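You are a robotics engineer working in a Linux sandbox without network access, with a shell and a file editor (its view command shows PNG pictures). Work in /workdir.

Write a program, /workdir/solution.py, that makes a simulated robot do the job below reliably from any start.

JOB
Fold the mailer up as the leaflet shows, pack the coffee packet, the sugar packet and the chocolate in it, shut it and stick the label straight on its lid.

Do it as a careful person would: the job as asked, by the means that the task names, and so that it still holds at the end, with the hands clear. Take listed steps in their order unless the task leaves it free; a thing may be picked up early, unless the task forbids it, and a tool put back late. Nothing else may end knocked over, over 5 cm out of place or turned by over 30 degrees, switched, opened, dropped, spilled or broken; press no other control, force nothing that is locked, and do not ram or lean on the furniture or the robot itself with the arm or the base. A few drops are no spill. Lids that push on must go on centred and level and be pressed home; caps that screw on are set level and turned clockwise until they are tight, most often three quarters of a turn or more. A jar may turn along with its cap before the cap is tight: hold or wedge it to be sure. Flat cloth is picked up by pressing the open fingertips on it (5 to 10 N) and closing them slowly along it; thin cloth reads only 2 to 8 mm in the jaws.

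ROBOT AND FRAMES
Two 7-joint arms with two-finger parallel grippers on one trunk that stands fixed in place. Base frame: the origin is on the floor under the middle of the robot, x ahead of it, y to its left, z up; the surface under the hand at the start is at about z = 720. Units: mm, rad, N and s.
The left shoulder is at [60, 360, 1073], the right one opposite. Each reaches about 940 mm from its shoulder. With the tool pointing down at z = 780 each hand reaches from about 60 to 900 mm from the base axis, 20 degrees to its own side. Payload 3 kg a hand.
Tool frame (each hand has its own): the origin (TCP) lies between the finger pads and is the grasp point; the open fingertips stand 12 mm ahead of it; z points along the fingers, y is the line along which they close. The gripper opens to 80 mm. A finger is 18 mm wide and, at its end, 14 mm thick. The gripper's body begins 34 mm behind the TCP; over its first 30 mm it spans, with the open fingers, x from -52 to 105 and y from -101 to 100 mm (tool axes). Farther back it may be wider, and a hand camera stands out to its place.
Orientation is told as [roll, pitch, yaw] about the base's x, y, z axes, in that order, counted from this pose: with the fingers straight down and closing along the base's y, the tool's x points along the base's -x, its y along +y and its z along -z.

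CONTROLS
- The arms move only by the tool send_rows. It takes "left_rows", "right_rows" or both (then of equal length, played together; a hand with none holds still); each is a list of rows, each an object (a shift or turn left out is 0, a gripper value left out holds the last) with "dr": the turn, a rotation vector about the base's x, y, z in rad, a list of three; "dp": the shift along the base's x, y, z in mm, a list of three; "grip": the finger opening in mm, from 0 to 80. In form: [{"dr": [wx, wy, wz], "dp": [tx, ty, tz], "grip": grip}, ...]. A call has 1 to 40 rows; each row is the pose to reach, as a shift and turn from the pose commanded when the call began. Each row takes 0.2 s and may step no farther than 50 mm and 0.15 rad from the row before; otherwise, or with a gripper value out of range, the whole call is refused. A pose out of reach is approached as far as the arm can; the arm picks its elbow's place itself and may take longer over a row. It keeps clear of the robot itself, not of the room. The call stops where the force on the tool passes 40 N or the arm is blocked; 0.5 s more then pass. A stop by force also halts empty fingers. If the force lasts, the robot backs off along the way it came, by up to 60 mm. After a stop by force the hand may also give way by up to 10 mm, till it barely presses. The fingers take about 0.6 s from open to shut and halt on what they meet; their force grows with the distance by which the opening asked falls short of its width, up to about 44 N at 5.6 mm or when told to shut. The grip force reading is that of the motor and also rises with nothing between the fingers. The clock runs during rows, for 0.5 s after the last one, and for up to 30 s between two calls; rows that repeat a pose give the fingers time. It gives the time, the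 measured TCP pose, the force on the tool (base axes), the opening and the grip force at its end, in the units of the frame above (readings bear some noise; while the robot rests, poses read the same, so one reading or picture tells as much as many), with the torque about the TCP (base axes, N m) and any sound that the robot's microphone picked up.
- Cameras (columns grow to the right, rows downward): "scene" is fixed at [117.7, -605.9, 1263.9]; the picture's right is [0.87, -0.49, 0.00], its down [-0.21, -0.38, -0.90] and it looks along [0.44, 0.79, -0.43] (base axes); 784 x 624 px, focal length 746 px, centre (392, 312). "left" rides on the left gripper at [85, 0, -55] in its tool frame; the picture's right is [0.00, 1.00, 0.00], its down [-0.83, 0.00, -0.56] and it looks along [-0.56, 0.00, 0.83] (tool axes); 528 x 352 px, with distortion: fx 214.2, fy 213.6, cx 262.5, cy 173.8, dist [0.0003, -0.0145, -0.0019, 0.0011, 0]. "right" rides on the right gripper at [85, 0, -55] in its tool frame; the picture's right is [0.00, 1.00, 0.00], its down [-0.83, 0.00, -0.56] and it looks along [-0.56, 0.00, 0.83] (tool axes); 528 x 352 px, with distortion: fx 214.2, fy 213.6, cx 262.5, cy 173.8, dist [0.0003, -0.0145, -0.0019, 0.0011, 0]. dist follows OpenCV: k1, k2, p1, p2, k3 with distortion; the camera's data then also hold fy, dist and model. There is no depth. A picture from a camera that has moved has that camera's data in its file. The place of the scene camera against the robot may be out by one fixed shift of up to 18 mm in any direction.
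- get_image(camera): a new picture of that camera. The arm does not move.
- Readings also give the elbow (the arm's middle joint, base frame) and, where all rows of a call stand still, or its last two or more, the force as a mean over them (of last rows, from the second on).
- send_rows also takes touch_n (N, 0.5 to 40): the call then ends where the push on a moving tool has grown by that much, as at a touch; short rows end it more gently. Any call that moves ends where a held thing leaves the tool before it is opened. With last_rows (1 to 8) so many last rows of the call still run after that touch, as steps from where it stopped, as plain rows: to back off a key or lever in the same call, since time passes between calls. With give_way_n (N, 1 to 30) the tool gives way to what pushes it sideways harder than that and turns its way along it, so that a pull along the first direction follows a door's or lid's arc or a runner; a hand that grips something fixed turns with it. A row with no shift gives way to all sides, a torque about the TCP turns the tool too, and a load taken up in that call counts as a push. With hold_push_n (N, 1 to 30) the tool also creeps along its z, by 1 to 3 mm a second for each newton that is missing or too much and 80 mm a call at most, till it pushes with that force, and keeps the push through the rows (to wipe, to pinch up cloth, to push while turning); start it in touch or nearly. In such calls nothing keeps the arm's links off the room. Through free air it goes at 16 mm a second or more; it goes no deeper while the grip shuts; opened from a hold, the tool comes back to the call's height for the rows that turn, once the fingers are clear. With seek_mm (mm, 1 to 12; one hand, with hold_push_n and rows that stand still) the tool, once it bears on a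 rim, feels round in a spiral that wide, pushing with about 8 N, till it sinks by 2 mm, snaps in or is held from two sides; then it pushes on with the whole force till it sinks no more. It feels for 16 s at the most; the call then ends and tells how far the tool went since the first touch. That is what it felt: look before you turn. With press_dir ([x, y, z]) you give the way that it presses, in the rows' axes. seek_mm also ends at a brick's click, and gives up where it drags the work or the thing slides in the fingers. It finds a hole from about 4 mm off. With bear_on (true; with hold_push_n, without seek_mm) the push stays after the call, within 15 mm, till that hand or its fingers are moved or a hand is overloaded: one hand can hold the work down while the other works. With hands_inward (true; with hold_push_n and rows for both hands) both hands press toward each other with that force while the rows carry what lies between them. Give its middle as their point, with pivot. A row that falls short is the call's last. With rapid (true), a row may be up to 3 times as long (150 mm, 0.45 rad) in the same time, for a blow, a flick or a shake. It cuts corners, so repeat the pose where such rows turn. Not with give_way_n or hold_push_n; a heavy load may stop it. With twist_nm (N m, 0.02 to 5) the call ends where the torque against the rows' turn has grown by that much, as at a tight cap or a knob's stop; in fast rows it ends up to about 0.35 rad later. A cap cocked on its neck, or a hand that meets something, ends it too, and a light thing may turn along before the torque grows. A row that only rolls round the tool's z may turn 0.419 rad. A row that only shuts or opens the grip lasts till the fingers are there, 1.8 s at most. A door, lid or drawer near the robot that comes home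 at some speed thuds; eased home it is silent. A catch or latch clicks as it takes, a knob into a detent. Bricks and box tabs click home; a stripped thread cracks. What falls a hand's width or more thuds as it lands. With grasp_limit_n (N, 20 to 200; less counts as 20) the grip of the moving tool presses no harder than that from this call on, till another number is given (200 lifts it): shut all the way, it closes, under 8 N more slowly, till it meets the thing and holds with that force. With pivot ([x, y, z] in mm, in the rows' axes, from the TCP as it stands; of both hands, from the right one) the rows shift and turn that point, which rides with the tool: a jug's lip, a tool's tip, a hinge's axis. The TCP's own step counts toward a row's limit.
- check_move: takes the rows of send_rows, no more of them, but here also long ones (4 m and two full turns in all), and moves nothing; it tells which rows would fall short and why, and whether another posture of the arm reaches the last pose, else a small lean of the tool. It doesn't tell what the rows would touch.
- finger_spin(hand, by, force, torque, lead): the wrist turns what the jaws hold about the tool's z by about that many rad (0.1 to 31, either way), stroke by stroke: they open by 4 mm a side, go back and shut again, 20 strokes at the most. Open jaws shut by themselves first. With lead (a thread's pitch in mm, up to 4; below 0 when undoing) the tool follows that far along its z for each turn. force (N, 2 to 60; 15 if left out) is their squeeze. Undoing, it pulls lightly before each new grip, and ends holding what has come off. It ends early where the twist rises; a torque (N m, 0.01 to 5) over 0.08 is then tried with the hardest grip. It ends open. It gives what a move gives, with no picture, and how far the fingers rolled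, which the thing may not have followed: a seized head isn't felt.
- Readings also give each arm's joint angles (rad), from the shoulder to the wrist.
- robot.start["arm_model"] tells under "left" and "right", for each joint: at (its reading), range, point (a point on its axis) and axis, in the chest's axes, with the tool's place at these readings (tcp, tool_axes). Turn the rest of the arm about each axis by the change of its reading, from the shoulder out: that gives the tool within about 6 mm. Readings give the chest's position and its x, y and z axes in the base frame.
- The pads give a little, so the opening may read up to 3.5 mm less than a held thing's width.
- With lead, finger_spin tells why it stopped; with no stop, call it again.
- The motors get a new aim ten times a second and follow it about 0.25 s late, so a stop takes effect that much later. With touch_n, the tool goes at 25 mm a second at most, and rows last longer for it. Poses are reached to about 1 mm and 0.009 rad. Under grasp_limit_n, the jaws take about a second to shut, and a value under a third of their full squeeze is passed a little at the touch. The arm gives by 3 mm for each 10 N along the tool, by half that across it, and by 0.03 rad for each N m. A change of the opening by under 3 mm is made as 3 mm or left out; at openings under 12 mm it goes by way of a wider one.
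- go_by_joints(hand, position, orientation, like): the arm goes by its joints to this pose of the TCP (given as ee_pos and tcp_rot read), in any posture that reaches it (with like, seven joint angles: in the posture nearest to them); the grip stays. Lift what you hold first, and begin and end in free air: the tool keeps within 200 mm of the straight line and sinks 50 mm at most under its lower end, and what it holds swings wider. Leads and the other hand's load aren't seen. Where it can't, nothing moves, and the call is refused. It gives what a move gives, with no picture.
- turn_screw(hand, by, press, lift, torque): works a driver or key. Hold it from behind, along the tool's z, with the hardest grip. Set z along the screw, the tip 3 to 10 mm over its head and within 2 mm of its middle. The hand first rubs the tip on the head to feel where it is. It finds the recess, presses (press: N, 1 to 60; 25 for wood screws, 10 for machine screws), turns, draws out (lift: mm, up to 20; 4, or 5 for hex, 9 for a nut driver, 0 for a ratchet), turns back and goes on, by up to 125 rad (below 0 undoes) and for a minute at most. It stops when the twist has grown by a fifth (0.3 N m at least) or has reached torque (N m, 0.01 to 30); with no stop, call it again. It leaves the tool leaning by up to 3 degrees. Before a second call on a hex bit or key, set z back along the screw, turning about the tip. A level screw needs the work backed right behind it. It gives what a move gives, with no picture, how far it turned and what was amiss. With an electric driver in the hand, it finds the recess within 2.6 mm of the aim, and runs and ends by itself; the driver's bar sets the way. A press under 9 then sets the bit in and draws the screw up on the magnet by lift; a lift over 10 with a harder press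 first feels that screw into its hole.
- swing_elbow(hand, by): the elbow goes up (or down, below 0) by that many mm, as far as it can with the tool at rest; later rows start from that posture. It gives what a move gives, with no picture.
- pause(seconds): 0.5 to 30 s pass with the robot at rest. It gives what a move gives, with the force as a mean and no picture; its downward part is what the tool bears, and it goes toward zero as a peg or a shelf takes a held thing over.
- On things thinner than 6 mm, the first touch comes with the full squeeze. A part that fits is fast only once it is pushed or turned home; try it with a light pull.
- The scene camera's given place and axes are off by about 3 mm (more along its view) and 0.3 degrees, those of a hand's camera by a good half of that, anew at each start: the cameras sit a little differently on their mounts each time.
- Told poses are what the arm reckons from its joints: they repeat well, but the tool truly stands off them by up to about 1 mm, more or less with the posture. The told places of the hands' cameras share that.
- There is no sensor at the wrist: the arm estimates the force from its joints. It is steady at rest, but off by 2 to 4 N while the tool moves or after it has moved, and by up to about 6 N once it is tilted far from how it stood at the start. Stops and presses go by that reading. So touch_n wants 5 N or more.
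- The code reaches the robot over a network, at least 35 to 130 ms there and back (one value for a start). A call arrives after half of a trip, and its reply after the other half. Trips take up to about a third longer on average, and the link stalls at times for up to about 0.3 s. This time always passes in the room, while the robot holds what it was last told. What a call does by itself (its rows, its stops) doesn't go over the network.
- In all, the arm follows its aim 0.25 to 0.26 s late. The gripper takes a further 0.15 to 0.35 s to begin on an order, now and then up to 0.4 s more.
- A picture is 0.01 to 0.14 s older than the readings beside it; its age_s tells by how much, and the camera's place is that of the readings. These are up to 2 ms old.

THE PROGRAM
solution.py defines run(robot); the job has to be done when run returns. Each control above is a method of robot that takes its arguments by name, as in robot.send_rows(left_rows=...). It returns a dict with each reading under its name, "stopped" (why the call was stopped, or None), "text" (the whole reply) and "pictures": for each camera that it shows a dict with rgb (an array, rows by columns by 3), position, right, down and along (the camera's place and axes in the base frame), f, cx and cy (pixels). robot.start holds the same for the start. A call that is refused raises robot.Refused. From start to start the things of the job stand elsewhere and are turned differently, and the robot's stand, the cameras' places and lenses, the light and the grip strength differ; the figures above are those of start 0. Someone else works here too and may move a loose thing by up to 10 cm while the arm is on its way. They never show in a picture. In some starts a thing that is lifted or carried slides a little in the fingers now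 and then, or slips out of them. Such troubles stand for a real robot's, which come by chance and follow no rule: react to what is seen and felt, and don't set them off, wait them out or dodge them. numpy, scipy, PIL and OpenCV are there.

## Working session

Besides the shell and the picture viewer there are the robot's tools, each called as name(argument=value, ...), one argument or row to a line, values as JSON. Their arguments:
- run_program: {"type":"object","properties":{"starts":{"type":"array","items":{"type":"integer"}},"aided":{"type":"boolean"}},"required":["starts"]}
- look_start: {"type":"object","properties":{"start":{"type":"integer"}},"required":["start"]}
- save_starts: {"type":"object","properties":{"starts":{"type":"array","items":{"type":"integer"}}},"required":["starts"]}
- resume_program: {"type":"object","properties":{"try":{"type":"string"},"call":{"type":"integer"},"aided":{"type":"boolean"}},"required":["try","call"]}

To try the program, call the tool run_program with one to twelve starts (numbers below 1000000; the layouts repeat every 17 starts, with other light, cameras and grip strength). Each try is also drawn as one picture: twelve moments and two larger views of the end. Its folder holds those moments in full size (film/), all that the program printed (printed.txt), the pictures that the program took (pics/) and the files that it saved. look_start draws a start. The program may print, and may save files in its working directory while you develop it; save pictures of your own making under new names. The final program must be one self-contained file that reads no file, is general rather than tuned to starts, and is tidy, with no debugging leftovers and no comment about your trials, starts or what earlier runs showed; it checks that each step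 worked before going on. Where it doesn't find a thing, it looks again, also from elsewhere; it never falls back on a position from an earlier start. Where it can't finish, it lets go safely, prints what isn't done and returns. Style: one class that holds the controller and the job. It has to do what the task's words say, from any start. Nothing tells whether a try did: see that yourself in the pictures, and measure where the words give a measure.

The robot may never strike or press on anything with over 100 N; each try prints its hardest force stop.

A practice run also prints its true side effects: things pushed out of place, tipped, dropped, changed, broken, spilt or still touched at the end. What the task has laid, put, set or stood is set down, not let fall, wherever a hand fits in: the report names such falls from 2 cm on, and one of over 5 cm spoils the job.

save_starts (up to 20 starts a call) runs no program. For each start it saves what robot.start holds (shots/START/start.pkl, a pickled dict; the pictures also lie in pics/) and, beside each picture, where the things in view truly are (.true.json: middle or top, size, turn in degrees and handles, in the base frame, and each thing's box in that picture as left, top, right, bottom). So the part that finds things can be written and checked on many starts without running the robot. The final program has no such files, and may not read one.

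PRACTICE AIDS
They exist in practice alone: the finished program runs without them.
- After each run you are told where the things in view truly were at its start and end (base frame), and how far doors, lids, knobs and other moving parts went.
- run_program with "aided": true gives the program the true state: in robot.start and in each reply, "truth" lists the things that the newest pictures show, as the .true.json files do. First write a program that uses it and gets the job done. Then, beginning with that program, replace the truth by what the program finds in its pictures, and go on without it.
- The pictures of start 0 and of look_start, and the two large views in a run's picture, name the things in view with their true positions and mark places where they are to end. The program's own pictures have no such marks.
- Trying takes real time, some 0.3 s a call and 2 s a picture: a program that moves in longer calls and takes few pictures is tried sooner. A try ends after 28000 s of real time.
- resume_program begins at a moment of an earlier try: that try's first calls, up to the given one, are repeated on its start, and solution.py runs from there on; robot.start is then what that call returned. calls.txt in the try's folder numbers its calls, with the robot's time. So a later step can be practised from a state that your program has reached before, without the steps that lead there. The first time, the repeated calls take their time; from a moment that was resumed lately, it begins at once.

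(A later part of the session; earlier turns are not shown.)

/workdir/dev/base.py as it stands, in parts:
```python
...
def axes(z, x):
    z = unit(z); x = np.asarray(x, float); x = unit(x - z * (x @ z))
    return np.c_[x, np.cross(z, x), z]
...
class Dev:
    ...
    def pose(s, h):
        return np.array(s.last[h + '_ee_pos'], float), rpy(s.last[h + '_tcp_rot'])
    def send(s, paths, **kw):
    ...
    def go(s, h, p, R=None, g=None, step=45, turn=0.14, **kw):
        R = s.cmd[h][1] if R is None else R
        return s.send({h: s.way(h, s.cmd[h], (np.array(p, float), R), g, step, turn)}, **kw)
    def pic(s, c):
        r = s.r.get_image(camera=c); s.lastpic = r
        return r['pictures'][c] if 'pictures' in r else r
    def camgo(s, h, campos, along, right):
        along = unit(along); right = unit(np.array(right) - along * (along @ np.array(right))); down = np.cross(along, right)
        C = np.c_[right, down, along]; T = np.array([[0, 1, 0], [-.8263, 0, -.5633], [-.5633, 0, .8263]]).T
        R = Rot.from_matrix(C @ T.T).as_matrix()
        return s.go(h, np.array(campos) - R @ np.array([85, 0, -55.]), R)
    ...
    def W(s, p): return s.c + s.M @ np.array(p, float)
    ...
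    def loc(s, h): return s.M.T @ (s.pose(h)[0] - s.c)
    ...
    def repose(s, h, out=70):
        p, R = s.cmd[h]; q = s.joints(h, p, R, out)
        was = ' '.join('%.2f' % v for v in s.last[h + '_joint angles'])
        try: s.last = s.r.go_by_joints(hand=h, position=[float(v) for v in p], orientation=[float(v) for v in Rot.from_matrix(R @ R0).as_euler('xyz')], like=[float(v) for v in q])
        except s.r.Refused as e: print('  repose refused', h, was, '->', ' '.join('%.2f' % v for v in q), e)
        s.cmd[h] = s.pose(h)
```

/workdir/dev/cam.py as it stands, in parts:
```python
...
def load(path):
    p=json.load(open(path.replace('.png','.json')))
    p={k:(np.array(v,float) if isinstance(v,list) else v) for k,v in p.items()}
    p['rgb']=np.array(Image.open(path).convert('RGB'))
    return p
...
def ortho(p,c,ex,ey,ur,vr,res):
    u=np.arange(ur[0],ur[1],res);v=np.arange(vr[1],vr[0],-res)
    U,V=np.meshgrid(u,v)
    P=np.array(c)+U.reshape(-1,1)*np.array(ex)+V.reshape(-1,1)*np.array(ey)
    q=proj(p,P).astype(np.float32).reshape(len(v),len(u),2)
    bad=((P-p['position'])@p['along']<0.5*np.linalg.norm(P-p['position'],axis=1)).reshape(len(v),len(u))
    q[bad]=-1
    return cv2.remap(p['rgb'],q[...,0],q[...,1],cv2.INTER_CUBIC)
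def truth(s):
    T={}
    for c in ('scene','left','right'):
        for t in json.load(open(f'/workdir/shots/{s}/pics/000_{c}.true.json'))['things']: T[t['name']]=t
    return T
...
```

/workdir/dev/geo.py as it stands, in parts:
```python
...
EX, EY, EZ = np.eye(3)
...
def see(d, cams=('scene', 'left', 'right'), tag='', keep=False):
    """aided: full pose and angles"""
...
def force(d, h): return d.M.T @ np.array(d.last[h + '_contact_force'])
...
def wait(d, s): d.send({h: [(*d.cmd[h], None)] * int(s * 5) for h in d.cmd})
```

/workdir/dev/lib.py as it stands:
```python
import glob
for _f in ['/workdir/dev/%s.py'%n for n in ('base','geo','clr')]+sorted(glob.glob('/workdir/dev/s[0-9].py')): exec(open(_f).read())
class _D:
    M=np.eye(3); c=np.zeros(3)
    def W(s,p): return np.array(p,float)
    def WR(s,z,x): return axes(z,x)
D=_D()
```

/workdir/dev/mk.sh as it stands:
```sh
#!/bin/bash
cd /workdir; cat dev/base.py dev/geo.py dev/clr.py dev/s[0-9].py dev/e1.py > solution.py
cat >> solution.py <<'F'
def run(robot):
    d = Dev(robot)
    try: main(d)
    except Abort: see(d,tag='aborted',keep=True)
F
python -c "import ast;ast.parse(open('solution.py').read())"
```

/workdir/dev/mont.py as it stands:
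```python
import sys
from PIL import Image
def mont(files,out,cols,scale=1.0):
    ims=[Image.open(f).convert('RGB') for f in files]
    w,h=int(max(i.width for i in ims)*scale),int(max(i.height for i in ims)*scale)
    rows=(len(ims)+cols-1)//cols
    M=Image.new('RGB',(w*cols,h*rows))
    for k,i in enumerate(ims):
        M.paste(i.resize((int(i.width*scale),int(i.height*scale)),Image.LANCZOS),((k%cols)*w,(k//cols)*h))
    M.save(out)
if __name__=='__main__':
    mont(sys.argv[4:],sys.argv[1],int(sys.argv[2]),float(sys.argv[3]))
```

View /workdir/runs/071_start7/film.png

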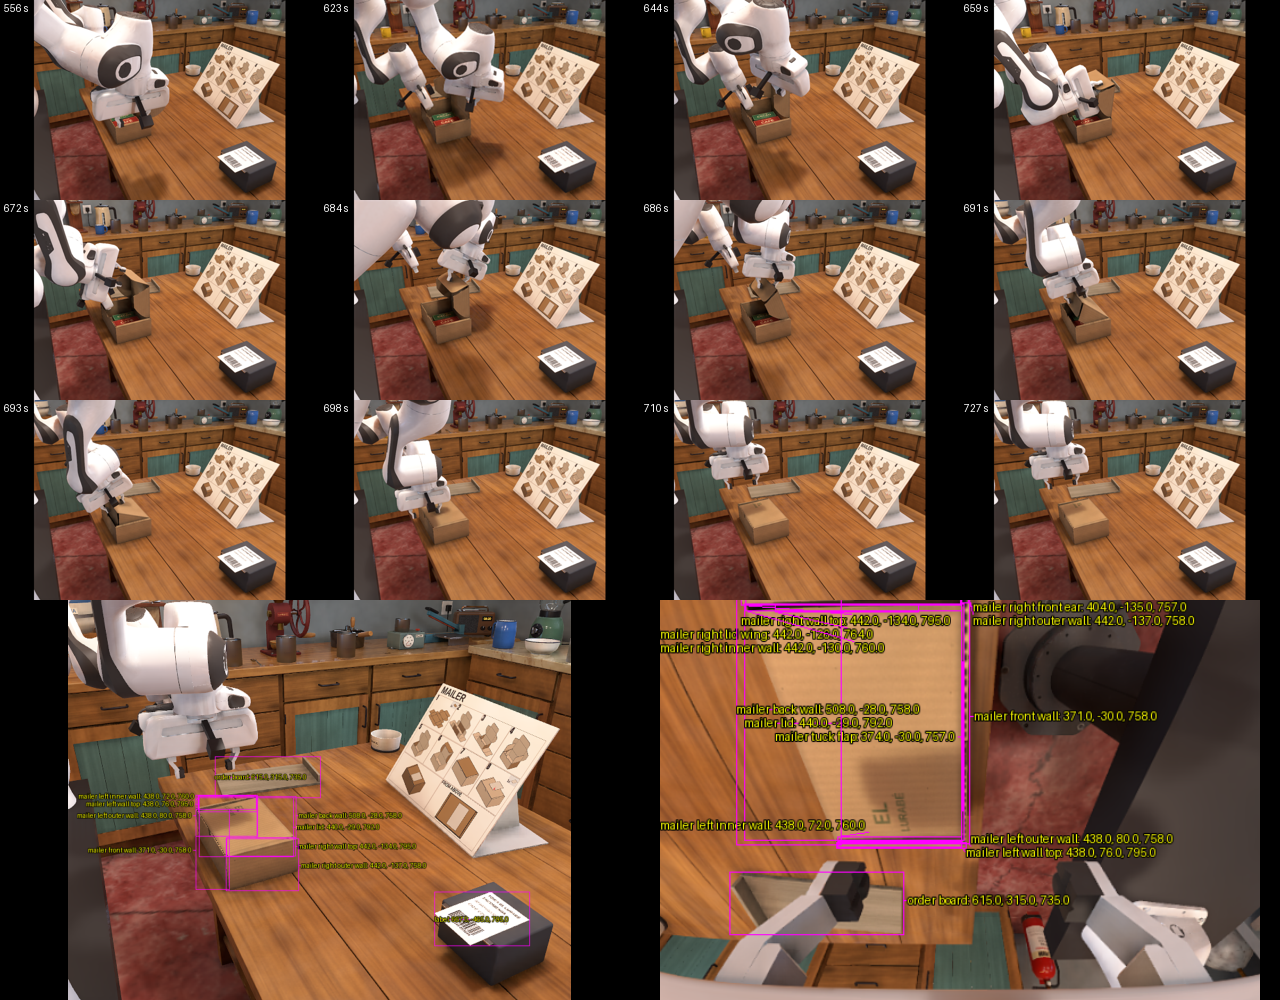

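```bash
cd /workdir; cat > dev/e1.py <<'E'
def main(d):
    T=see(d); h='right'; print([k for k in T if 'mailer' not in k]); print(T.get('label'))
    L=np.array([667,-465,795.])
    d.go(h,[450,-250,950],axes([0,0,-1],[-1,0,0]),80)
    d.camgo(h,L+[-40,0,190],[0.2,0,-1],[0,1,0]); d.pic(h); print([t for t in d.lastpic['truth'] if 'label' in t['name']])
    d.camgo(h,L+[-150,0,110],[1,0,-.5],[0,1,0]); d.pic(h)
    d.go(h,[480,-465,900]); d.go(h,[480,-400,900],axes([0.1,0,-1],[-1,0,0]))
    d.camgo(h,L+[-210,0,30],[1,0,-.35],[0,1,0]); d.pic(h)
    d.go(h,d.cmd[h][0]+[0,0,150]); 
    d.camgo(h,[640,-110,950],[1,0,-.6],[0,1,0]); d.pic(h)
E
dev/mk.sh; python dev/mont.py view/a.png 2 1 shots/{0,4}/pics/000_scene.png
```

```text
(no output)
```

resume_program(
  try="071_start7",
  call=568,
  aided=true,
)

```text
start 7: the program ran to its end; ended at 744 s after 15 calls; force stops 0; side effects: none; picture: runs/072_start7/film.png
truly, at the start (base frame, mm): mailer middle [485.0, -36.0, 721.0], turned -91.0 degrees; coffee packet middle [521.0, 327.0, 738.0], turned -94.0 degrees; mailer inside top [489.0, -36.0, 723.0], turned -91.0 degrees; sugar packet middle [608.0, 315.0, 737.0], turned -99.0 degrees; chocolate middle [695.0, 304.0, 736.0], turned -95.0 degrees; label middle [667.0, -465.0, 795.0], turned -89.0 degrees; order board middle [615.0, 315.0, 735.0], turned -97.0 degrees; mailer right outer wall middle [482.0, -181.0, 721.0], turned to 0.0 degrees (shut 90.0, open 0.0); mailer left inner wall middle [490.0, 188.0, 721.0], turned to 0.0 degrees (shut 90.0, open 0.0); mailer right wall top middle [481.0, -221.0, 721.0], turned to 0.0 degrees (shut 90.0, open 0.0); mailer right back ear middle [587.0, -175.0, 721.0], turned to 0.0 degrees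 (shut 90.0, open 0.0); mailer left wall top middle [490.0, 149.0, 721.0], turned to 0.0 degrees (shut 90.0, open 0.0); mailer right inner wall middle [480.0, -260.0, 721.0], turned to 0.0 degrees (shut 90.0, open 0.0); mailer right front ear middle [378.0, -170.0, 721.0], turned to -0.0 degrees (shut 90.0, open 0.0); mailer back wall middle [591.0, -38.0, 721.0], turned to -0.0 degrees (shut 90.0, open 0.0); mailer left outer wall middle [489.0, 109.0, 721.0], turned to 0.0 degrees (shut 90.0, open 0.0)
truly, at the end (base frame, mm): label middle [667.0, -465.0, 795.0], turned -89.0 degrees; mailer left wall top middle [435.0, 77.0, 795.0], turned to 80.8 degrees (shut 90.0, open 0.0); mailer left outer wall middle [435.0, 80.0, 758.0], turned to 89.7 degrees (shut 90.0, open 0.0); mailer left front ear middle [397.0, 75.0, 757.0], turned to 89.6 degrees (shut 90.0, open 0.0); mailer left lid wing middle [436.0, 69.0, 765.0], turned to 89.2 degrees (shut 90.0, open 0.0); mailer left inner wall middle [435.0, 73.0, 760.0], turned to 98.6 degrees (shut 90.0, open 0.0); mailer leaflet middle [980.0, -58.0, 853.0], turned -98.0 degrees; mailer lid middle [440.0, -28.0, 792.0], turned to 90.9 degrees (shut 90.0, open 0.0); mailer front wall middle [370.0, -31.0, 758.0], turned to 89.3 degrees (shut 90.0, open 0.0); mailer back wall middle [508.0, -26.0, 758.0], turned to 91.0 degrees (shut 90.0, open 0.0); order board middle [615.0, 315.0, 735.0], turned -97.0 degrees; mailer right wall top middle [443.0, -133.0, 795.0], turned to 80.5 degrees (shut 90.0, open 0.0); mailer right outer wall middle [443.0, -137.0, 758.0], turned to 89.7 degrees (shut 90.0, open 0.0); label feeder middle [693.0, -465.0, 757.0], turned -89.0 degrees
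truly, parts that move: mailer right outer wall turns from 90 (shut) to 0 (open) degrees: 0 at the start, 0 to 89.7 on the way, 89.7 at the end; mailer left inner wall turns from 90 (shut) to 0 (open) degrees: 0 at the start, 0 to 99.4 on the way, 98.6 at the end; mailer right wall top turns from 90 (shut) to 0 (open) degrees: 0 at the start, 0 to 80.5 on the way, 80.5 at the end; mailer right back ear turns from 90 (shut) to 0 (open) degrees: 0 at the start, 0 to 0 on the way, 0 at the end; mailer left wall top turns from 90 (shut) to 0 (open) degrees: 0 at the start, 0 to 80.9 on the way, 80.8 at the end; mailer right inner wall turns from 90 (shut) to 0 (open) degrees: 0 at the start, 0 to 98.9 on the way, 98.9 at the end; mailer right front ear turns from 90 (shut) to 0 (open) degrees: -0 at the start, -0 to 89.6 on the way, 89.6 at the end; mailer back wall turns from 90 (shut) to 0 (open) degrees: -0 at the start, -0 to 91.1 on the way, 91 at the end
 t726 [439.  -28.2 719.5] [  0.    0.  -87.9] front=89 back=91 lid=91 tuck=89 fearR=90 wingR=89 outerR=90 topR=80 innerR=99 fearL=90 wingL=89 outerL=90 topL=81 innerL=99
['label', 'order board']
{'name': 'label', 'centre': [667.0, -465.0, 795.0], 'size': [76.0, 114.0, 0.0], 'yaw': -89.0, 'tilt': 0, 'foot_top_z': [794.0, 796.0]}
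[{'name': 'label', 'centre': [667.0, -465.0, 795.0], 'size': [76.0, 114.0, 0.0], 'yaw': -89.0, 'tilt': 0, 'foot_top_z': [794.0, 796.0]}, {'name': 'label feeder', 'centre': [693.0, -465.0, 757.0], 'size': [120.0, 118.0, 75.0], 'yaw': -89.0, 'tilt': 0, 'foot_top_z': [720.0, 795.0]}]
```

```bash
cd /workdir; python dev/mont.py view/b.png 2 1.25 $(ls runs/072_start7/pics/*_right.png | tail -4)
```

```text
(no output)
```

View /workdir/view/b.png

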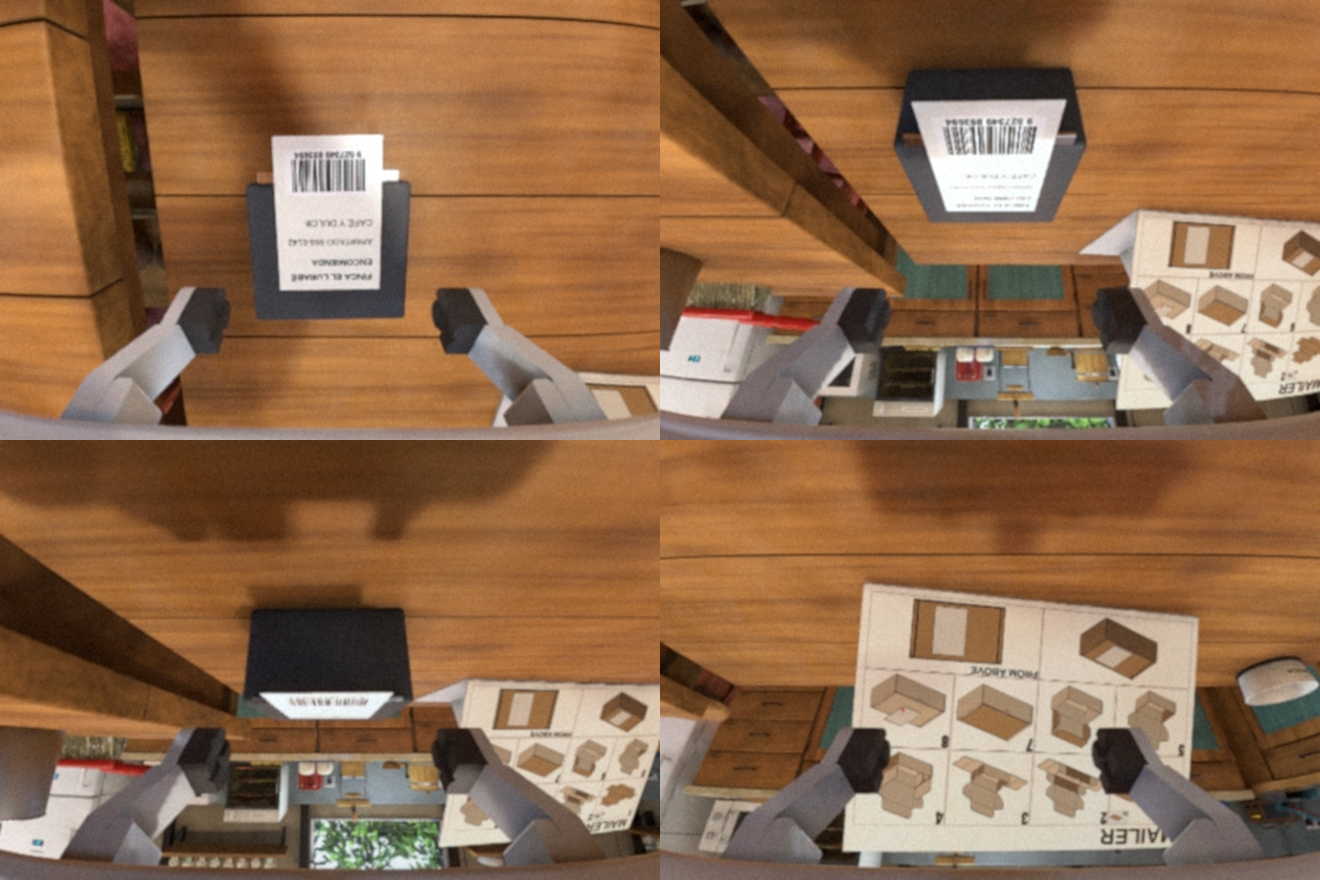

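```bash
cd /workdir; python - <<'E'
exec(open('dev/cam.py').read())
import glob
for s in range(17):
    T=truth(s); t=T.get('mailer leaflet'); print(s,t and (t['centre'],t['size'],t['yaw'],t['tilt']))
f=sorted(glob.glob('runs/072_start7/pics/*_right.png'))
p=load(f[-1])
src=np.float32([[1193-660,850-440],[845-660,852-440],[865-660,584-440],[1198-660,618-440]])/1.25
H=cv2.getPerspectiveTransform(src,np.float32([[0,0],[700,0],[700,640],[0,640]]))
a=cv2.warpPerspective(p['rgb'],H,(700,640),flags=cv2.INTER_CUBIC)
p=load(f[-4]); b=ortho(p,[667,-465,795],[0.017,-1,0],[1,0.017,0],(-80,80),(-70,90),0.25)
Image.fromarray(np.hstack([a,b])).save('view/a.png')
E
```

```text
0 None
1 None
2 None
3 None
4 ([902.0, -129.0, 853.0], [420.0, 193.0, 265.0], -90.0, 0)
5 None
6 None
7 None
8 None
9 None
10 None
11 None
12 None
13 None
14 None
15 ([882.0, 87.0, 853.0], [420.0, 193.0, 265.0], -90.0, 0)
16 None
```

View /workdir/view/a.png

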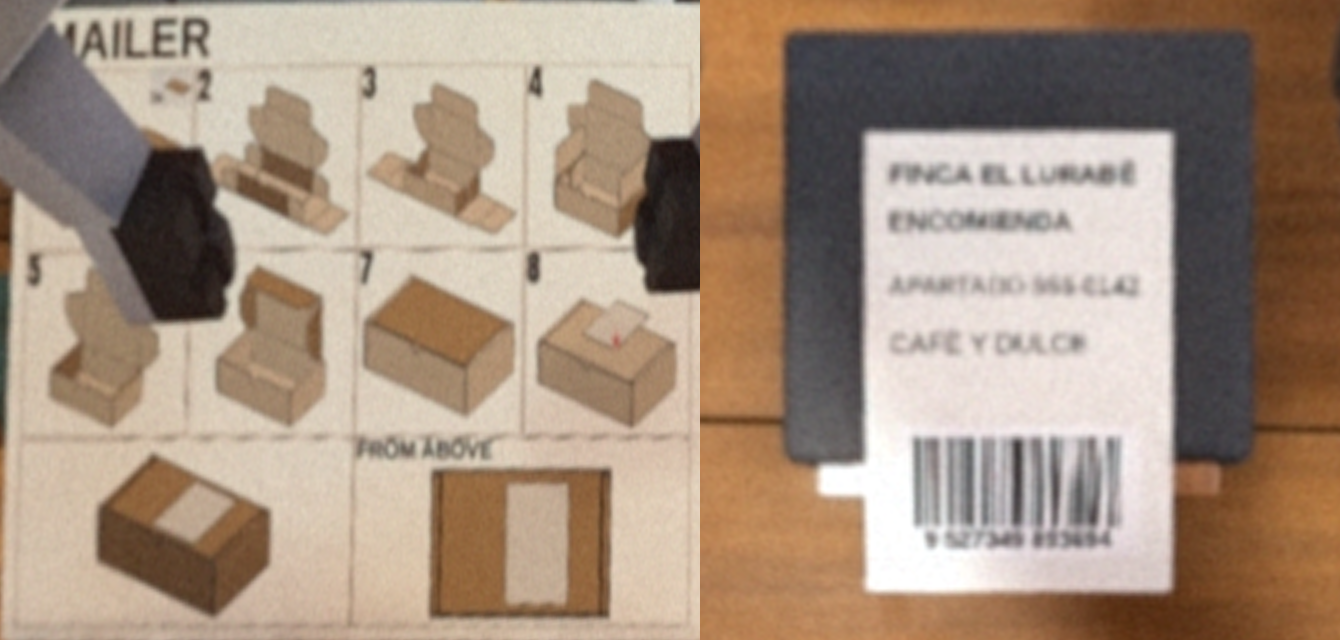

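```bash
cd /workdir; cat > dev/s7.py <<'E'
def labelR(f,P):
    P=np.radians(P); return axes(f*np.cos(P)-EZ*np.sin(P),np.cross(f,EZ))
E
cat > dev/e1.py <<'E'
def main(d):
    T=see(d); h='right'; t=T['label']; L=np.array(t['centre'],float); a=np.radians(t['yaw']+90); f=np.array([np.cos(a),np.sin(a),0])
    def snap(tag):
        T=d.truth(('scene',h),False); t=T.get('label'); print(tag,d.pose(h)[0]-L,d.last[h+'_gripper_width'],np.array(d.last[h+'_contact_force']),t and (np.array(t['centre'])-L,t['yaw'],t['tilt'],t['foot_top_z'],t['size']))
    R=labelR(f,38); p=L-f*(57-9)+[0,0,2]
    d.go(h,[450,-250,950],axes([0,0,-1],[0,-1,0]),80); d.go(h,p-60*f+[0,0,90],R,36); d.repose(h,120)
    d.go(h,p-40*f+[0,0,8]); d.go(h,p,step=10); snap('at'); d.send({h:[(p,R,0)]*4}); snap('shut')
    for o in ((0,10),(2,25),(10,50),(25,80),(25,120)):
        d.go(h,p+f*o[0]+[0,0,o[1]],step=5); snap(o)
    d.go(h,p+[-60,100,170],labelR(f,38)); snap('38'); d.go(h,d.cmd[h][0],labelR(f,80)); snap('80')
E
dev/mk.sh
```

```text
(no output)
```

resume_program(
  try="071_start7",
  call=568,
  aided=true,
)

```text
start 7: the program ran to its end; ended at 756 s after 34 calls; force stops 0; side effects: parcel label is still touched; picture: runs/073_start7/film.png
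truly, at the start (base frame, mm): mailer middle [485.0, -36.0, 721.0], turned -91.0 degrees; coffee packet middle [521.0, 327.0, 738.0], turned -94.0 degrees; mailer inside top [489.0, -36.0, 723.0], turned -91.0 degrees; sugar packet middle [608.0, 315.0, 737.0], turned -99.0 degrees; chocolate middle [695.0, 304.0, 736.0], turned -95.0 degrees; label middle [667.0, -465.0, 795.0], turned -89.0 degrees; order board middle [615.0, 315.0, 735.0], turned -97.0 degrees; mailer right outer wall middle [482.0, -181.0, 721.0], turned to 0.0 degrees (shut 90.0, open 0.0); mailer left inner wall middle [490.0, 188.0, 721.0], turned to 0.0 degrees (shut 90.0, open 0.0); mailer right wall top middle [481.0, -221.0, 721.0], turned to 0.0 degrees (shut 90.0, open 0.0); mailer right back ear middle [587.0, -175.0, 721.0], turned to 0.0 degrees (shut 90.0, open 0.0); mailer left wall top middle [490.0, 149.0, 721.0], turned to 0.0 degrees (shut 90.0, open 0.0); mailer right inner wall middle [480.0, -260.0, 721.0], turned to 0.0 degrees (shut 90.0, open 0.0); mailer right front ear middle [378.0, -170.0, 721.0], turned to -0.0 degrees (shut 90.0, open 0.0); mailer back wall middle [591.0, -38.0, 721.0], turned to -0.0 degrees (shut 90.0, open 0.0); mailer left outer wall middle [489.0, 109.0, 721.0], turned to 0.0 degrees (shut 90.0, open 0.0)
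truly, at the end (base frame, mm): label middle [567.0, -366.0, 915.0], turned -89.0 degrees; mailer left wall top middle [435.0, 77.0, 795.0], turned to 80.8 degrees (shut 90.0, open 0.0); mailer left outer wall middle [435.0, 80.0, 758.0], turned to 89.7 degrees (shut 90.0, open 0.0); mailer left front ear middle [397.0, 75.0, 757.0], turned to 89.6 degrees (shut 90.0, open 0.0); mailer left lid wing middle [436.0, 69.0, 765.0], turned to 89.2 degrees (shut 90.0, open 0.0); mailer left inner wall middle [435.0, 73.0, 760.0], turned to 98.6 degrees (shut 90.0, open 0.0); label feeder middle [693.0, -465.0, 757.0], turned -89.0 degrees; mailer lid middle [440.0, -28.0, 792.0], turned to 90.9 degrees (shut 90.0, open 0.0); mailer front wall middle [370.0, -31.0, 758.0], turned to 89.3 degrees (shut 90.0, open 0.0); order board middle [615.0, 315.0, 735.0], turned -97.0 degrees; mailer right wall top middle [443.0, -133.0, 795.0], turned to 80.5 degrees (shut 90.0, open 0.0); mailer back wall middle [508.0, -26.0, 758.0], turned to 91.0 degrees (shut 90.0, open 0.0); mailer right outer wall middle [443.0, -137.0, 758.0], turned to 89.7 degrees (shut 90.0, open 0.0)
truly, parts that move: mailer right outer wall turns from 90 (shut) to 0 (open) degrees: 0 at the start, 0 to 89.7 on the way, 89.7 at the end; mailer left inner wall turns from 90 (shut) to 0 (open) degrees: 0 at the start, 0 to 98.6 on the way, 98.6 at the end; mailer right wall top turns from 90 (shut) to 0 (open) degrees: 0 at the start, 0 to 80.5 on the way, 80.5 at the end; mailer right back ear turns from 90 (shut) to 0 (open) degrees: 0 at the start, 0 to 0 on the way, 0 at the end; mailer left wall top turns from 90 (shut) to 0 (open) degrees: 0 at the start, 0 to 80.8 on the way, 80.8 at the end; mailer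 right inner wall turns from 90 (shut) to 0 (open) degrees: 0 at the start, 0 to 98.9 on the way, 98.9 at the end; mailer right front ear turns from 90 (shut) to 0 (open) degrees: -0 at the start, -0 to 89.6 on the way, 89.6 at the end; mailer back wall turns from 90 (shut) to 0 (open) degrees: -0 at the start, -0 to 91 on the way, 91 at the end
 t726 [439.  -28.2 719.5] [  0.    0.  -87.9] front=89 back=91 lid=91 tuck=89 fearR=90 wingR=89 outerR=90 topR=80 innerR=99 fearL=90 wingL=89 outerL=90 topL=81 innerL=99
at [-47.6  -1.5   1.8] 36.0 [-1.  -0.7  0.3] (array([0., 0., 0.]), -89.0, 0, [794.0, 796.0], [76.0, 114.0, 0.0])
shut [-49.6  -1.1   5.8] 11.0 [-2.  -1.2  9.9] (array([0., 0., 2.]), -89.0, 0, [795.0, 800.0], [76.0, 114.0, 0.0])
(0, 10) [-48.5  -0.9  15.1] 3.8 [-3.7 -2.8 17.5] (array([1., 0., 8.]), -89.0, 0, [795.0, 812.0], [76.0, 114.0, 0.0])
(2, 25) [-45.3  -0.4  20.8] 0.2 [-0.9 -1.8  0.5] (array([ 4.,  1., 12.]), -89.0, 0, [795.0, 819.0], [76.0, 114.0, 0.0])
(10, 50) [-37.5  -0.8  52.1] 0.2 [ 0.6 -0.8 -0.9] (array([ 8.,  0., 28.]), -89.0, 29, [795.0, 851.0], [76.0, 114.0, 0.0])
(25, 80) [-22.8  -0.7  81.5] 0.2 [ 0.3 -0.4 -0.8] (array([12.,  0., 44.]), -89.0, 49, [797.0, 880.0], [76.0, 114.0, 0.0])
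(25, 120) [-23.5  -0.1 121.8] 0.2 [ 0.3 -0.8  0.2] (array([11.,  1., 84.]), -89.0, 49, [838.0, 920.0], [76.0, 114.0, 0.0])
38 [-108.    98.6  171.3] 0.2 [-0.1 -0.3  0.5] (array([-73., 100., 134.]), -89.0, 50, [887.0, 970.0], [76.0, 114.0, 0.0])
80 [-107.8   99.7  172.4] 0.2 [-0.5 -1.3  0.5] (array([-100.,  100.,  121.]), -88.0, 82, [859.0, 972.0], [76.0, 114.0, 0.0])
```

```bash
cd /workdir; python - <<'E'
exec(open('dev/cam.py').read())
import glob
f=sorted(glob.glob('runs/073_start7/pics/*_right.png'))[-9:]; g=sorted(glob.glob('runs/073_start7/pics/*_scene.png'))[-9:]
A=[load(x)['rgb'][20:352,130:400] for x in f]; B=[cv2.resize(load(x)['rgb'][330:624,440:760],(270,248)) for x in g]
k=[0,1,3,5,8]
Image.fromarray(np.vstack([np.hstack([A[i] for i in k]),np.hstack([B[i] for i in k])])).save('view/a.png')
E
```

```text
(no output)
```

View /workdir/view/a.png

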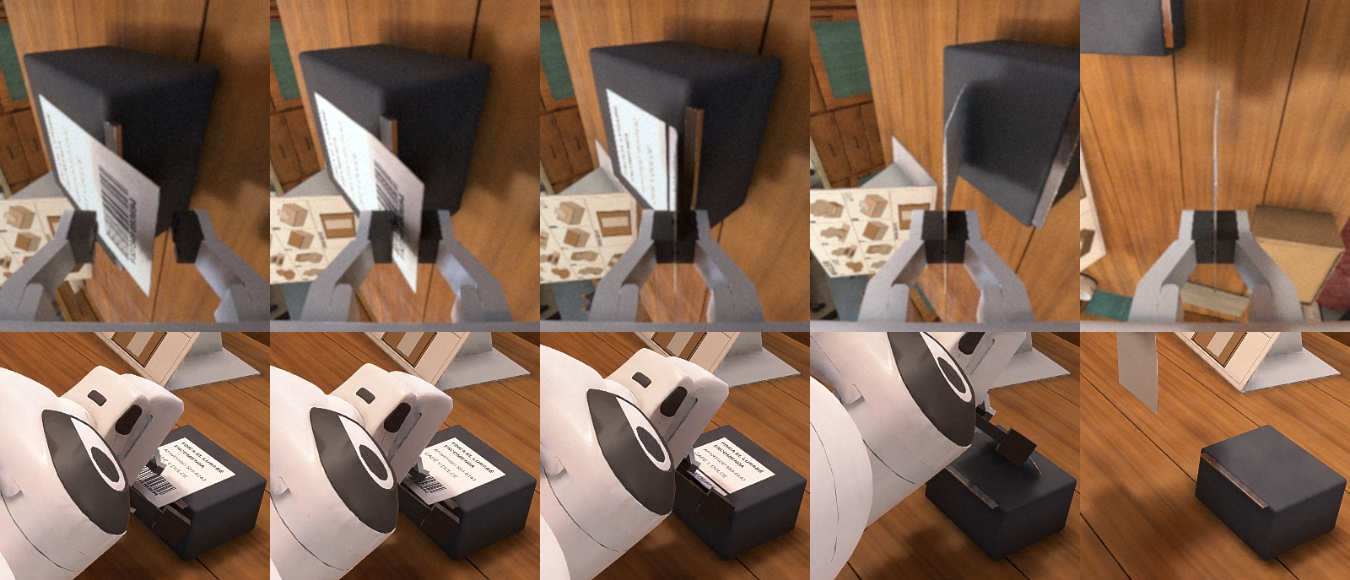

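```bash
cd /workdir; cat > dev/e1.py <<'E'
def main(d):
    T=see(d); h='right'; f=d.M[:,1]
    def snap(tag):
        T=d.truth(('scene',h,'left'),False); t=T.get('label'); print(tag,d.loc(h),d.last[h+'_gripper_width'],force(d,h),t and (d.M.T@(np.array(t['centre'])-d.c),round(t['yaw']-d.yaw,1),t['tilt'],t['foot_top_z']))
    d.camgo('left',d.W([-230,20,190]),d.M@[1,0,-.55],d.M@[0,1,0])
    R=labelR(f,38); X=19; Ye=57
    def at(a,r=97,up=0): a=np.radians(a); return d.W([X,Ye-r*np.cos(a),76+r*np.sin(a)+up])-12.2*R[:,2]
    d.go(h,at(52,up=50),R); d.go(h,at(52,up=8),step=10); snap('above'); d.go(h,at(52,up=-2),step=3); snap('touch')
    for a,r in ((40,96),(28,95),(16,95),(8,94.5)): d.go(h,at(a,r),step=4); snap(a)
    p=d.cmd[h][0]; u=np.cross(R[:,0],f)*0+R[:,1]*np.sign(R[2,1])
    d.go(h,p+u*7,g=14); wait(d,1); snap('open')
    for k in (8,16,30): d.go(h,p+u*7-f*k,step=2); snap(k)
    d.go(h,p-f*50+[0,0,80]); snap('off')
E
dev/mk.sh; tail -1 runs/073_start7/calls.txt
```

```text
602 755.9 s get_image
```

resume_program(
  try="073_start7",
  call=602,
  aided=true,
)

```text
start 7: the program ran to its end; ended at 781 s after 50 calls; force stops 0; side effects: none; picture: runs/074_start7/film.png
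truly, at the start (base frame, mm): mailer middle [485.0, -36.0, 721.0], turned -91.0 degrees; coffee packet middle [521.0, 327.0, 738.0], turned -94.0 degrees; mailer inside top [489.0, -36.0, 723.0], turned -91.0 degrees; sugar packet middle [608.0, 315.0, 737.0], turned -99.0 degrees; chocolate middle [695.0, 304.0, 736.0], turned -95.0 degrees; label middle [667.0, -465.0, 795.0], turned -89.0 degrees; order board middle [615.0, 315.0, 735.0], turned -97.0 degrees; mailer right outer wall middle [482.0, -181.0, 721.0], turned to 0.0 degrees (shut 90.0, open 0.0); mailer left inner wall middle [490.0, 188.0, 721.0], turned to 0.0 degrees (shut 90.0, open 0.0); mailer right wall top middle [481.0, -221.0, 721.0], turned to 0.0 degrees (shut 90.0, open 0.0); mailer right back ear middle [587.0, -175.0, 721.0], turned to 0.0 degrees (shut 90.0, open 0.0); mailer left wall top middle [490.0, 149.0, 721.0], turned to 0.0 degrees (shut 90.0, open 0.0); mailer right inner wall middle [480.0, -260.0, 721.0], turned to 0.0 degrees (shut 90.0, open 0.0); mailer right front ear middle [378.0, -170.0, 721.0], turned to -0.0 degrees (shut 90.0, open 0.0); mailer back wall middle [591.0, -38.0, 721.0], turned to -0.0 degrees (shut 90.0, open 0.0); mailer left outer wall middle [489.0, 109.0, 721.0], turned to 0.0 degrees (shut 90.0, open 0.0)
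truly, at the end (base frame, mm): mailer middle [439.0, -28.0, 721.0], turned -88.0 degrees; label middle [439.0, -47.0, 794.0], turned -89.0 degrees; mailer left wall top middle [436.0, 78.0, 795.0], turned to 80.8 degrees (shut 90.0, open 0.0); mailer left lid wing middle [436.0, 70.0, 765.0], turned to 89.2 degrees (shut 90.0, open 0.0); mailer front wall middle [370.0, -30.0, 758.0], turned to 89.3 degrees (shut 90.0, open 0.0); mailer left inner wall middle [436.0, 74.0, 760.0], turned to 98.6 degrees (shut 90.0, open 0.0); mailer lid middle [440.0, -28.0, 792.0], turned to 90.9 degrees (shut 90.0, open 0.0); mailer left outer wall middle [436.0, 81.0, 758.0], turned to 89.7 degrees (shut 90.0, open 0.0); mailer tuck flap middle [373.0, -30.0, 757.0], turned to 88.8 degrees (shut 90.0, open 0.0); mailer right wall top middle [443.0, -133.0, 795.0], turned to 80.5 degrees (shut 90.0, open 0.0); mailer right front ear middle [405.0, -134.0, 757.0], turned to 89.6 degrees (shut 90.0, open 0.0); mailer right lid wing middle [443.0, -125.0, 765.0], turned to 89.2 degrees (shut 90.0, open 0.0); mailer right inner wall middle [443.0, -129.0, 760.0], turned to 98.9 degrees (shut 90.0, open 0.0); mailer right outer wall middle [443.0, -136.0, 758.0], turned to 89.7 degrees (shut 90.0, open 0.0); mailer back wall middle [508.0, -25.0, 758.0], turned to 91.0 degrees (shut 90.0, open 0.0); order board middle [615.0, 315.0, 735.0], turned -97.0 degrees
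truly, parts that move: mailer right outer wall turns from 90 (shut) to 0 (open) degrees: 0 at the start, 0 to 89.7 on the way, 89.7 at the end; mailer left inner wall turns from 90 (shut) to 0 (open) degrees: 0 at the start, 0 to 98.6 on the way, 98.6 at the end; mailer right wall top turns from 90 (shut) to 0 (open) degrees: 0 at the start, 0 to 80.5 on the way, 80.5 at the end; mailer right back ear turns from 90 (shut) to 0 (open) degrees: 0 at the start, 0 to 0 on the way, 0 at the end; mailer left wall top turns from 90 (shut) to 0 (open) degrees: 0 at the start, 0 to 80.8 on the way, 80.8 at the end; mailer right inner wall turns from 90 (shut) to 0 (open) degrees: 0 at the start, 0 to 98.9 on the way, 98.9 at the end; mailer right front ear turns from 90 (shut) to 0 (open) degrees: -0 at the start, -0 to 89.6 on the way, 89.6 at the end; mailer back wall turns from 90 (shut) to 0 (open) degrees: -0 at the start, -0 to 91 on the way, 91 at the end
 t756 [439.  -28.2 719.5] [  0.    0.  -87.9] front=89 back=91 lid=91 outerR=90 topR=80 fearL=90 wingL=89 outerL=90 topL=81 innerL=99
above [ 19.3 -12.6 167.5] 0.2 [2.2 0.3 0. ] (array([ 19.6,  22.3, 129. ]), np.float64(-0.1), 50, [808.0, 891.0])
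touch [ 18.9 -12.  158.1] 0.2 [ 0.4 -0.4  0.6] (array([ 19.6,  23.3, 120. ]), np.float64(-0.1), 50, [798.0, 881.0])
40 [ 19.2 -26.5 145.6] 0.2 [ 1.8 -0.6  2. ] (array([ 19.3,  14.3, 112. ]), np.float64(-0.1), 41, [796.0, 869.0])
28 [ 18.7 -36.5 127.9] 0.2 [ 2.2 -1.6 -0.1] (array([ 19.1,   9.3, 103. ]), np.float64(-0.1), 29, [796.0, 851.0])
16 [ 19.3 -43.4 109.9] 0.2 [ 1.8 -0.1  0.1] (array([20. ,  5.3, 94. ]), np.float64(-0.1), 18, [796.0, 833.0])
8 [ 18.9 -46.1  96.3] 0.2 [2.7 0.9 1.2] (array([19.9,  3.3, 87. ]), np.float64(-0.1), 2, [794.0, 819.0])
open [ 18.3 -41.6 101.5] 14.4 [0.5 0.4 0. ] (array([18.9,  3.3, 87. ]), np.float64(-0.1), 1, [794.0, 819.0])
8 [ 19.6 -50.7 102. ] 14.4 [0.9 1.1 0.8] (array([18.8,  1.3, 85. ]), np.float64(-1.1), 11, [794.0, 816.0])
16 [ 18.4 -57.5 102.3] 14.4 [ 0.7 -0.8  0.9] (array([18.8,  0.3, 83. ]), np.float64(-1.1), 8, [794.0, 812.0])
30 [ 19.  -72.3 101.4] 14.4 [ 0.6 -0.5 -0.3] (array([18.7, -0.7, 74. ]), np.float64(-1.1), 2, [792.0, 796.0])
off [ 19.3 -95.6 176.4] 14.4 [-0.2  1.  -0.4] (array([18.7, -0.7, 74. ]), np.float64(-1.1), 2, [792.0, 796.0])
```

```bash
cd /workdir; python - <<'E'
exec(open('dev/cam.py').read())
import glob
f=sorted(glob.glob('runs/074_start7/pics/*_right.png'))[-11:]; g=sorted(glob.glob('runs/074_start7/pics/*_left.png'))[-11:]
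A=[load(x)['rgb'][20:352,130:400] for x in f]; B=[cv2.resize(load(x)['rgb'][::-1,::-1][90:260,170:340],(270,270),interpolation=cv2.INTER_CUBIC) for x in g]
k=[1,5,6,8,10]
Image.fromarray(np.vstack([np.hstack([A[i] for i in k]),np.hstack([B[i] for i in k])])).save('view/a.png')
E
```

```text
(no output)
```

View /workdir/view/a.png

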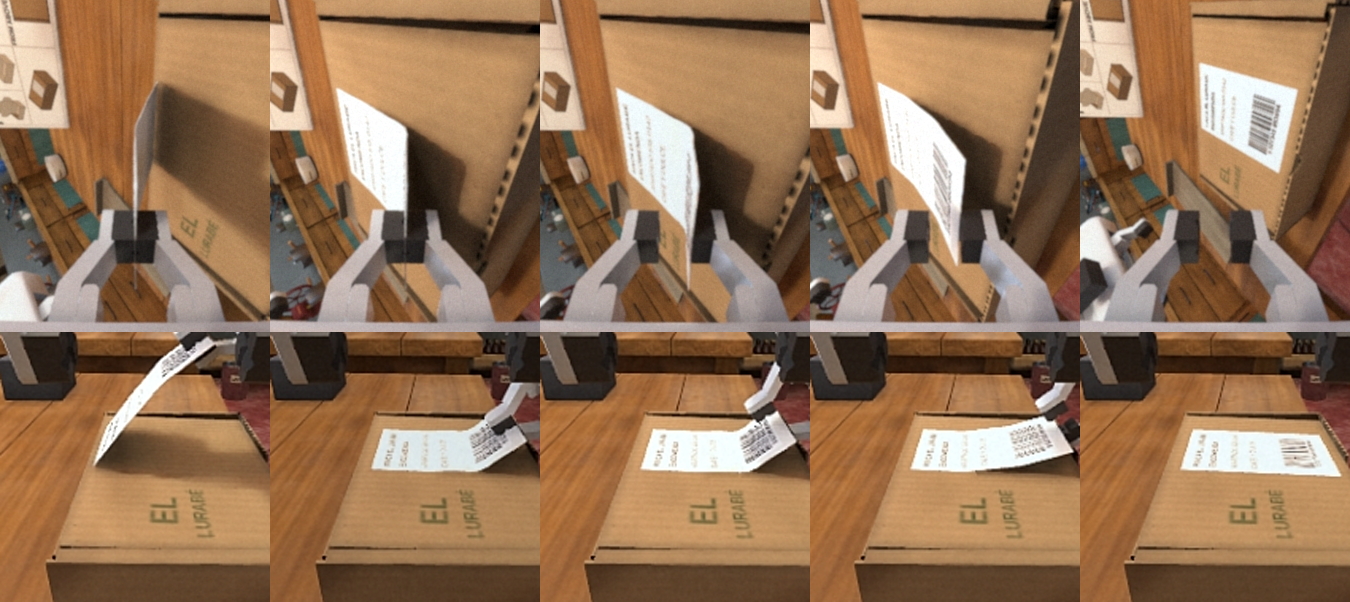

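```bash
cd /workdir; cat /tmp/lay.py
```

```text
exec(open('/workdir/dev/lib.py').read())
import importlib.util,sys
sys.path.insert(0,'/workdir/dev'); import cam
ims=[]; L={}
for s in range(17):
    T=cam.truth(s); im=np.full((300,380,3),255,np.uint8); sc=0.29
    px=lambda P:np.round(np.c_[190-np.array(P)[:,1]*sc,320-np.array(P)[:,0]*sc]).astype(np.int32)
    def rect(t,col,key='centre'):
        c=np.array(t[key][:2]); a,b=np.array(t['size'][:2])/2; Q=rot(EZ,t['yaw'])[:2,:2]
        P=np.array([(a,b),(-a,b),(-a,-b),(a,-b)])@Q.T+c; cv2.polylines(im,[px(P)],True,col,1); return P
    m=T['mailer']; Q=rot(EZ,m['yaw'])[:2,:2]
    for n,(par,_,_,poly) in PANELS.items(): cv2.polylines(im,[px(np.array(poly)@Q.T+m['centre'][:2])],True,(60,120,170),1)
    o={}
    for n,col in (('order board',(0,0,0)),('coffee packet',(0,0,255)),('sugar packet',(0,200,230)),('chocolate',(0,160,0)),('label',(255,0,0)),('label feeder',(0,0,0))):
        if n in T: o[n]=rect(T[n],col)
    if 'label feeder' not in o:
        t=T['label']; c=np.array(t['centre'][:2]); o['label feeder']=rect({'centre':c+rot(EZ,t['yaw'])[:2,:2]@[0,26],'size':[120,118],'yaw':t['yaw']},(120,120,120))
    for n in T:
        if not n.startswith('mailer') and n not in o: print(s,n,T[n])
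    p=cam.load('/workdir/shots/%d/pics/000_right.png'%s)
    for x in (300,400,500,600): cv2.line(im,tuple(px([(x,30)])[0]),tuple(px([(x,-30)])[0]),(200,200,200))
    cv2.putText(im,str(s),(3,15),0,0.5,(0,0,0)); cv2.rectangle(im,(0,0),(379,299),(180,180,180)); ims.append(im); L[s]=(m,o)
    if 'label feeder' in T and s<4: print(T['label feeder'],T['label'])
pickle.dump(L,open('/tmp/lay.pkl','wb'))
ims+= [ims[0]*0+255]*3
cv2.imwrite('/workdir/view/lay.png',np.vstack([np.hstack(ims[i:i+4]) for i in range(0,20,4)]))
```

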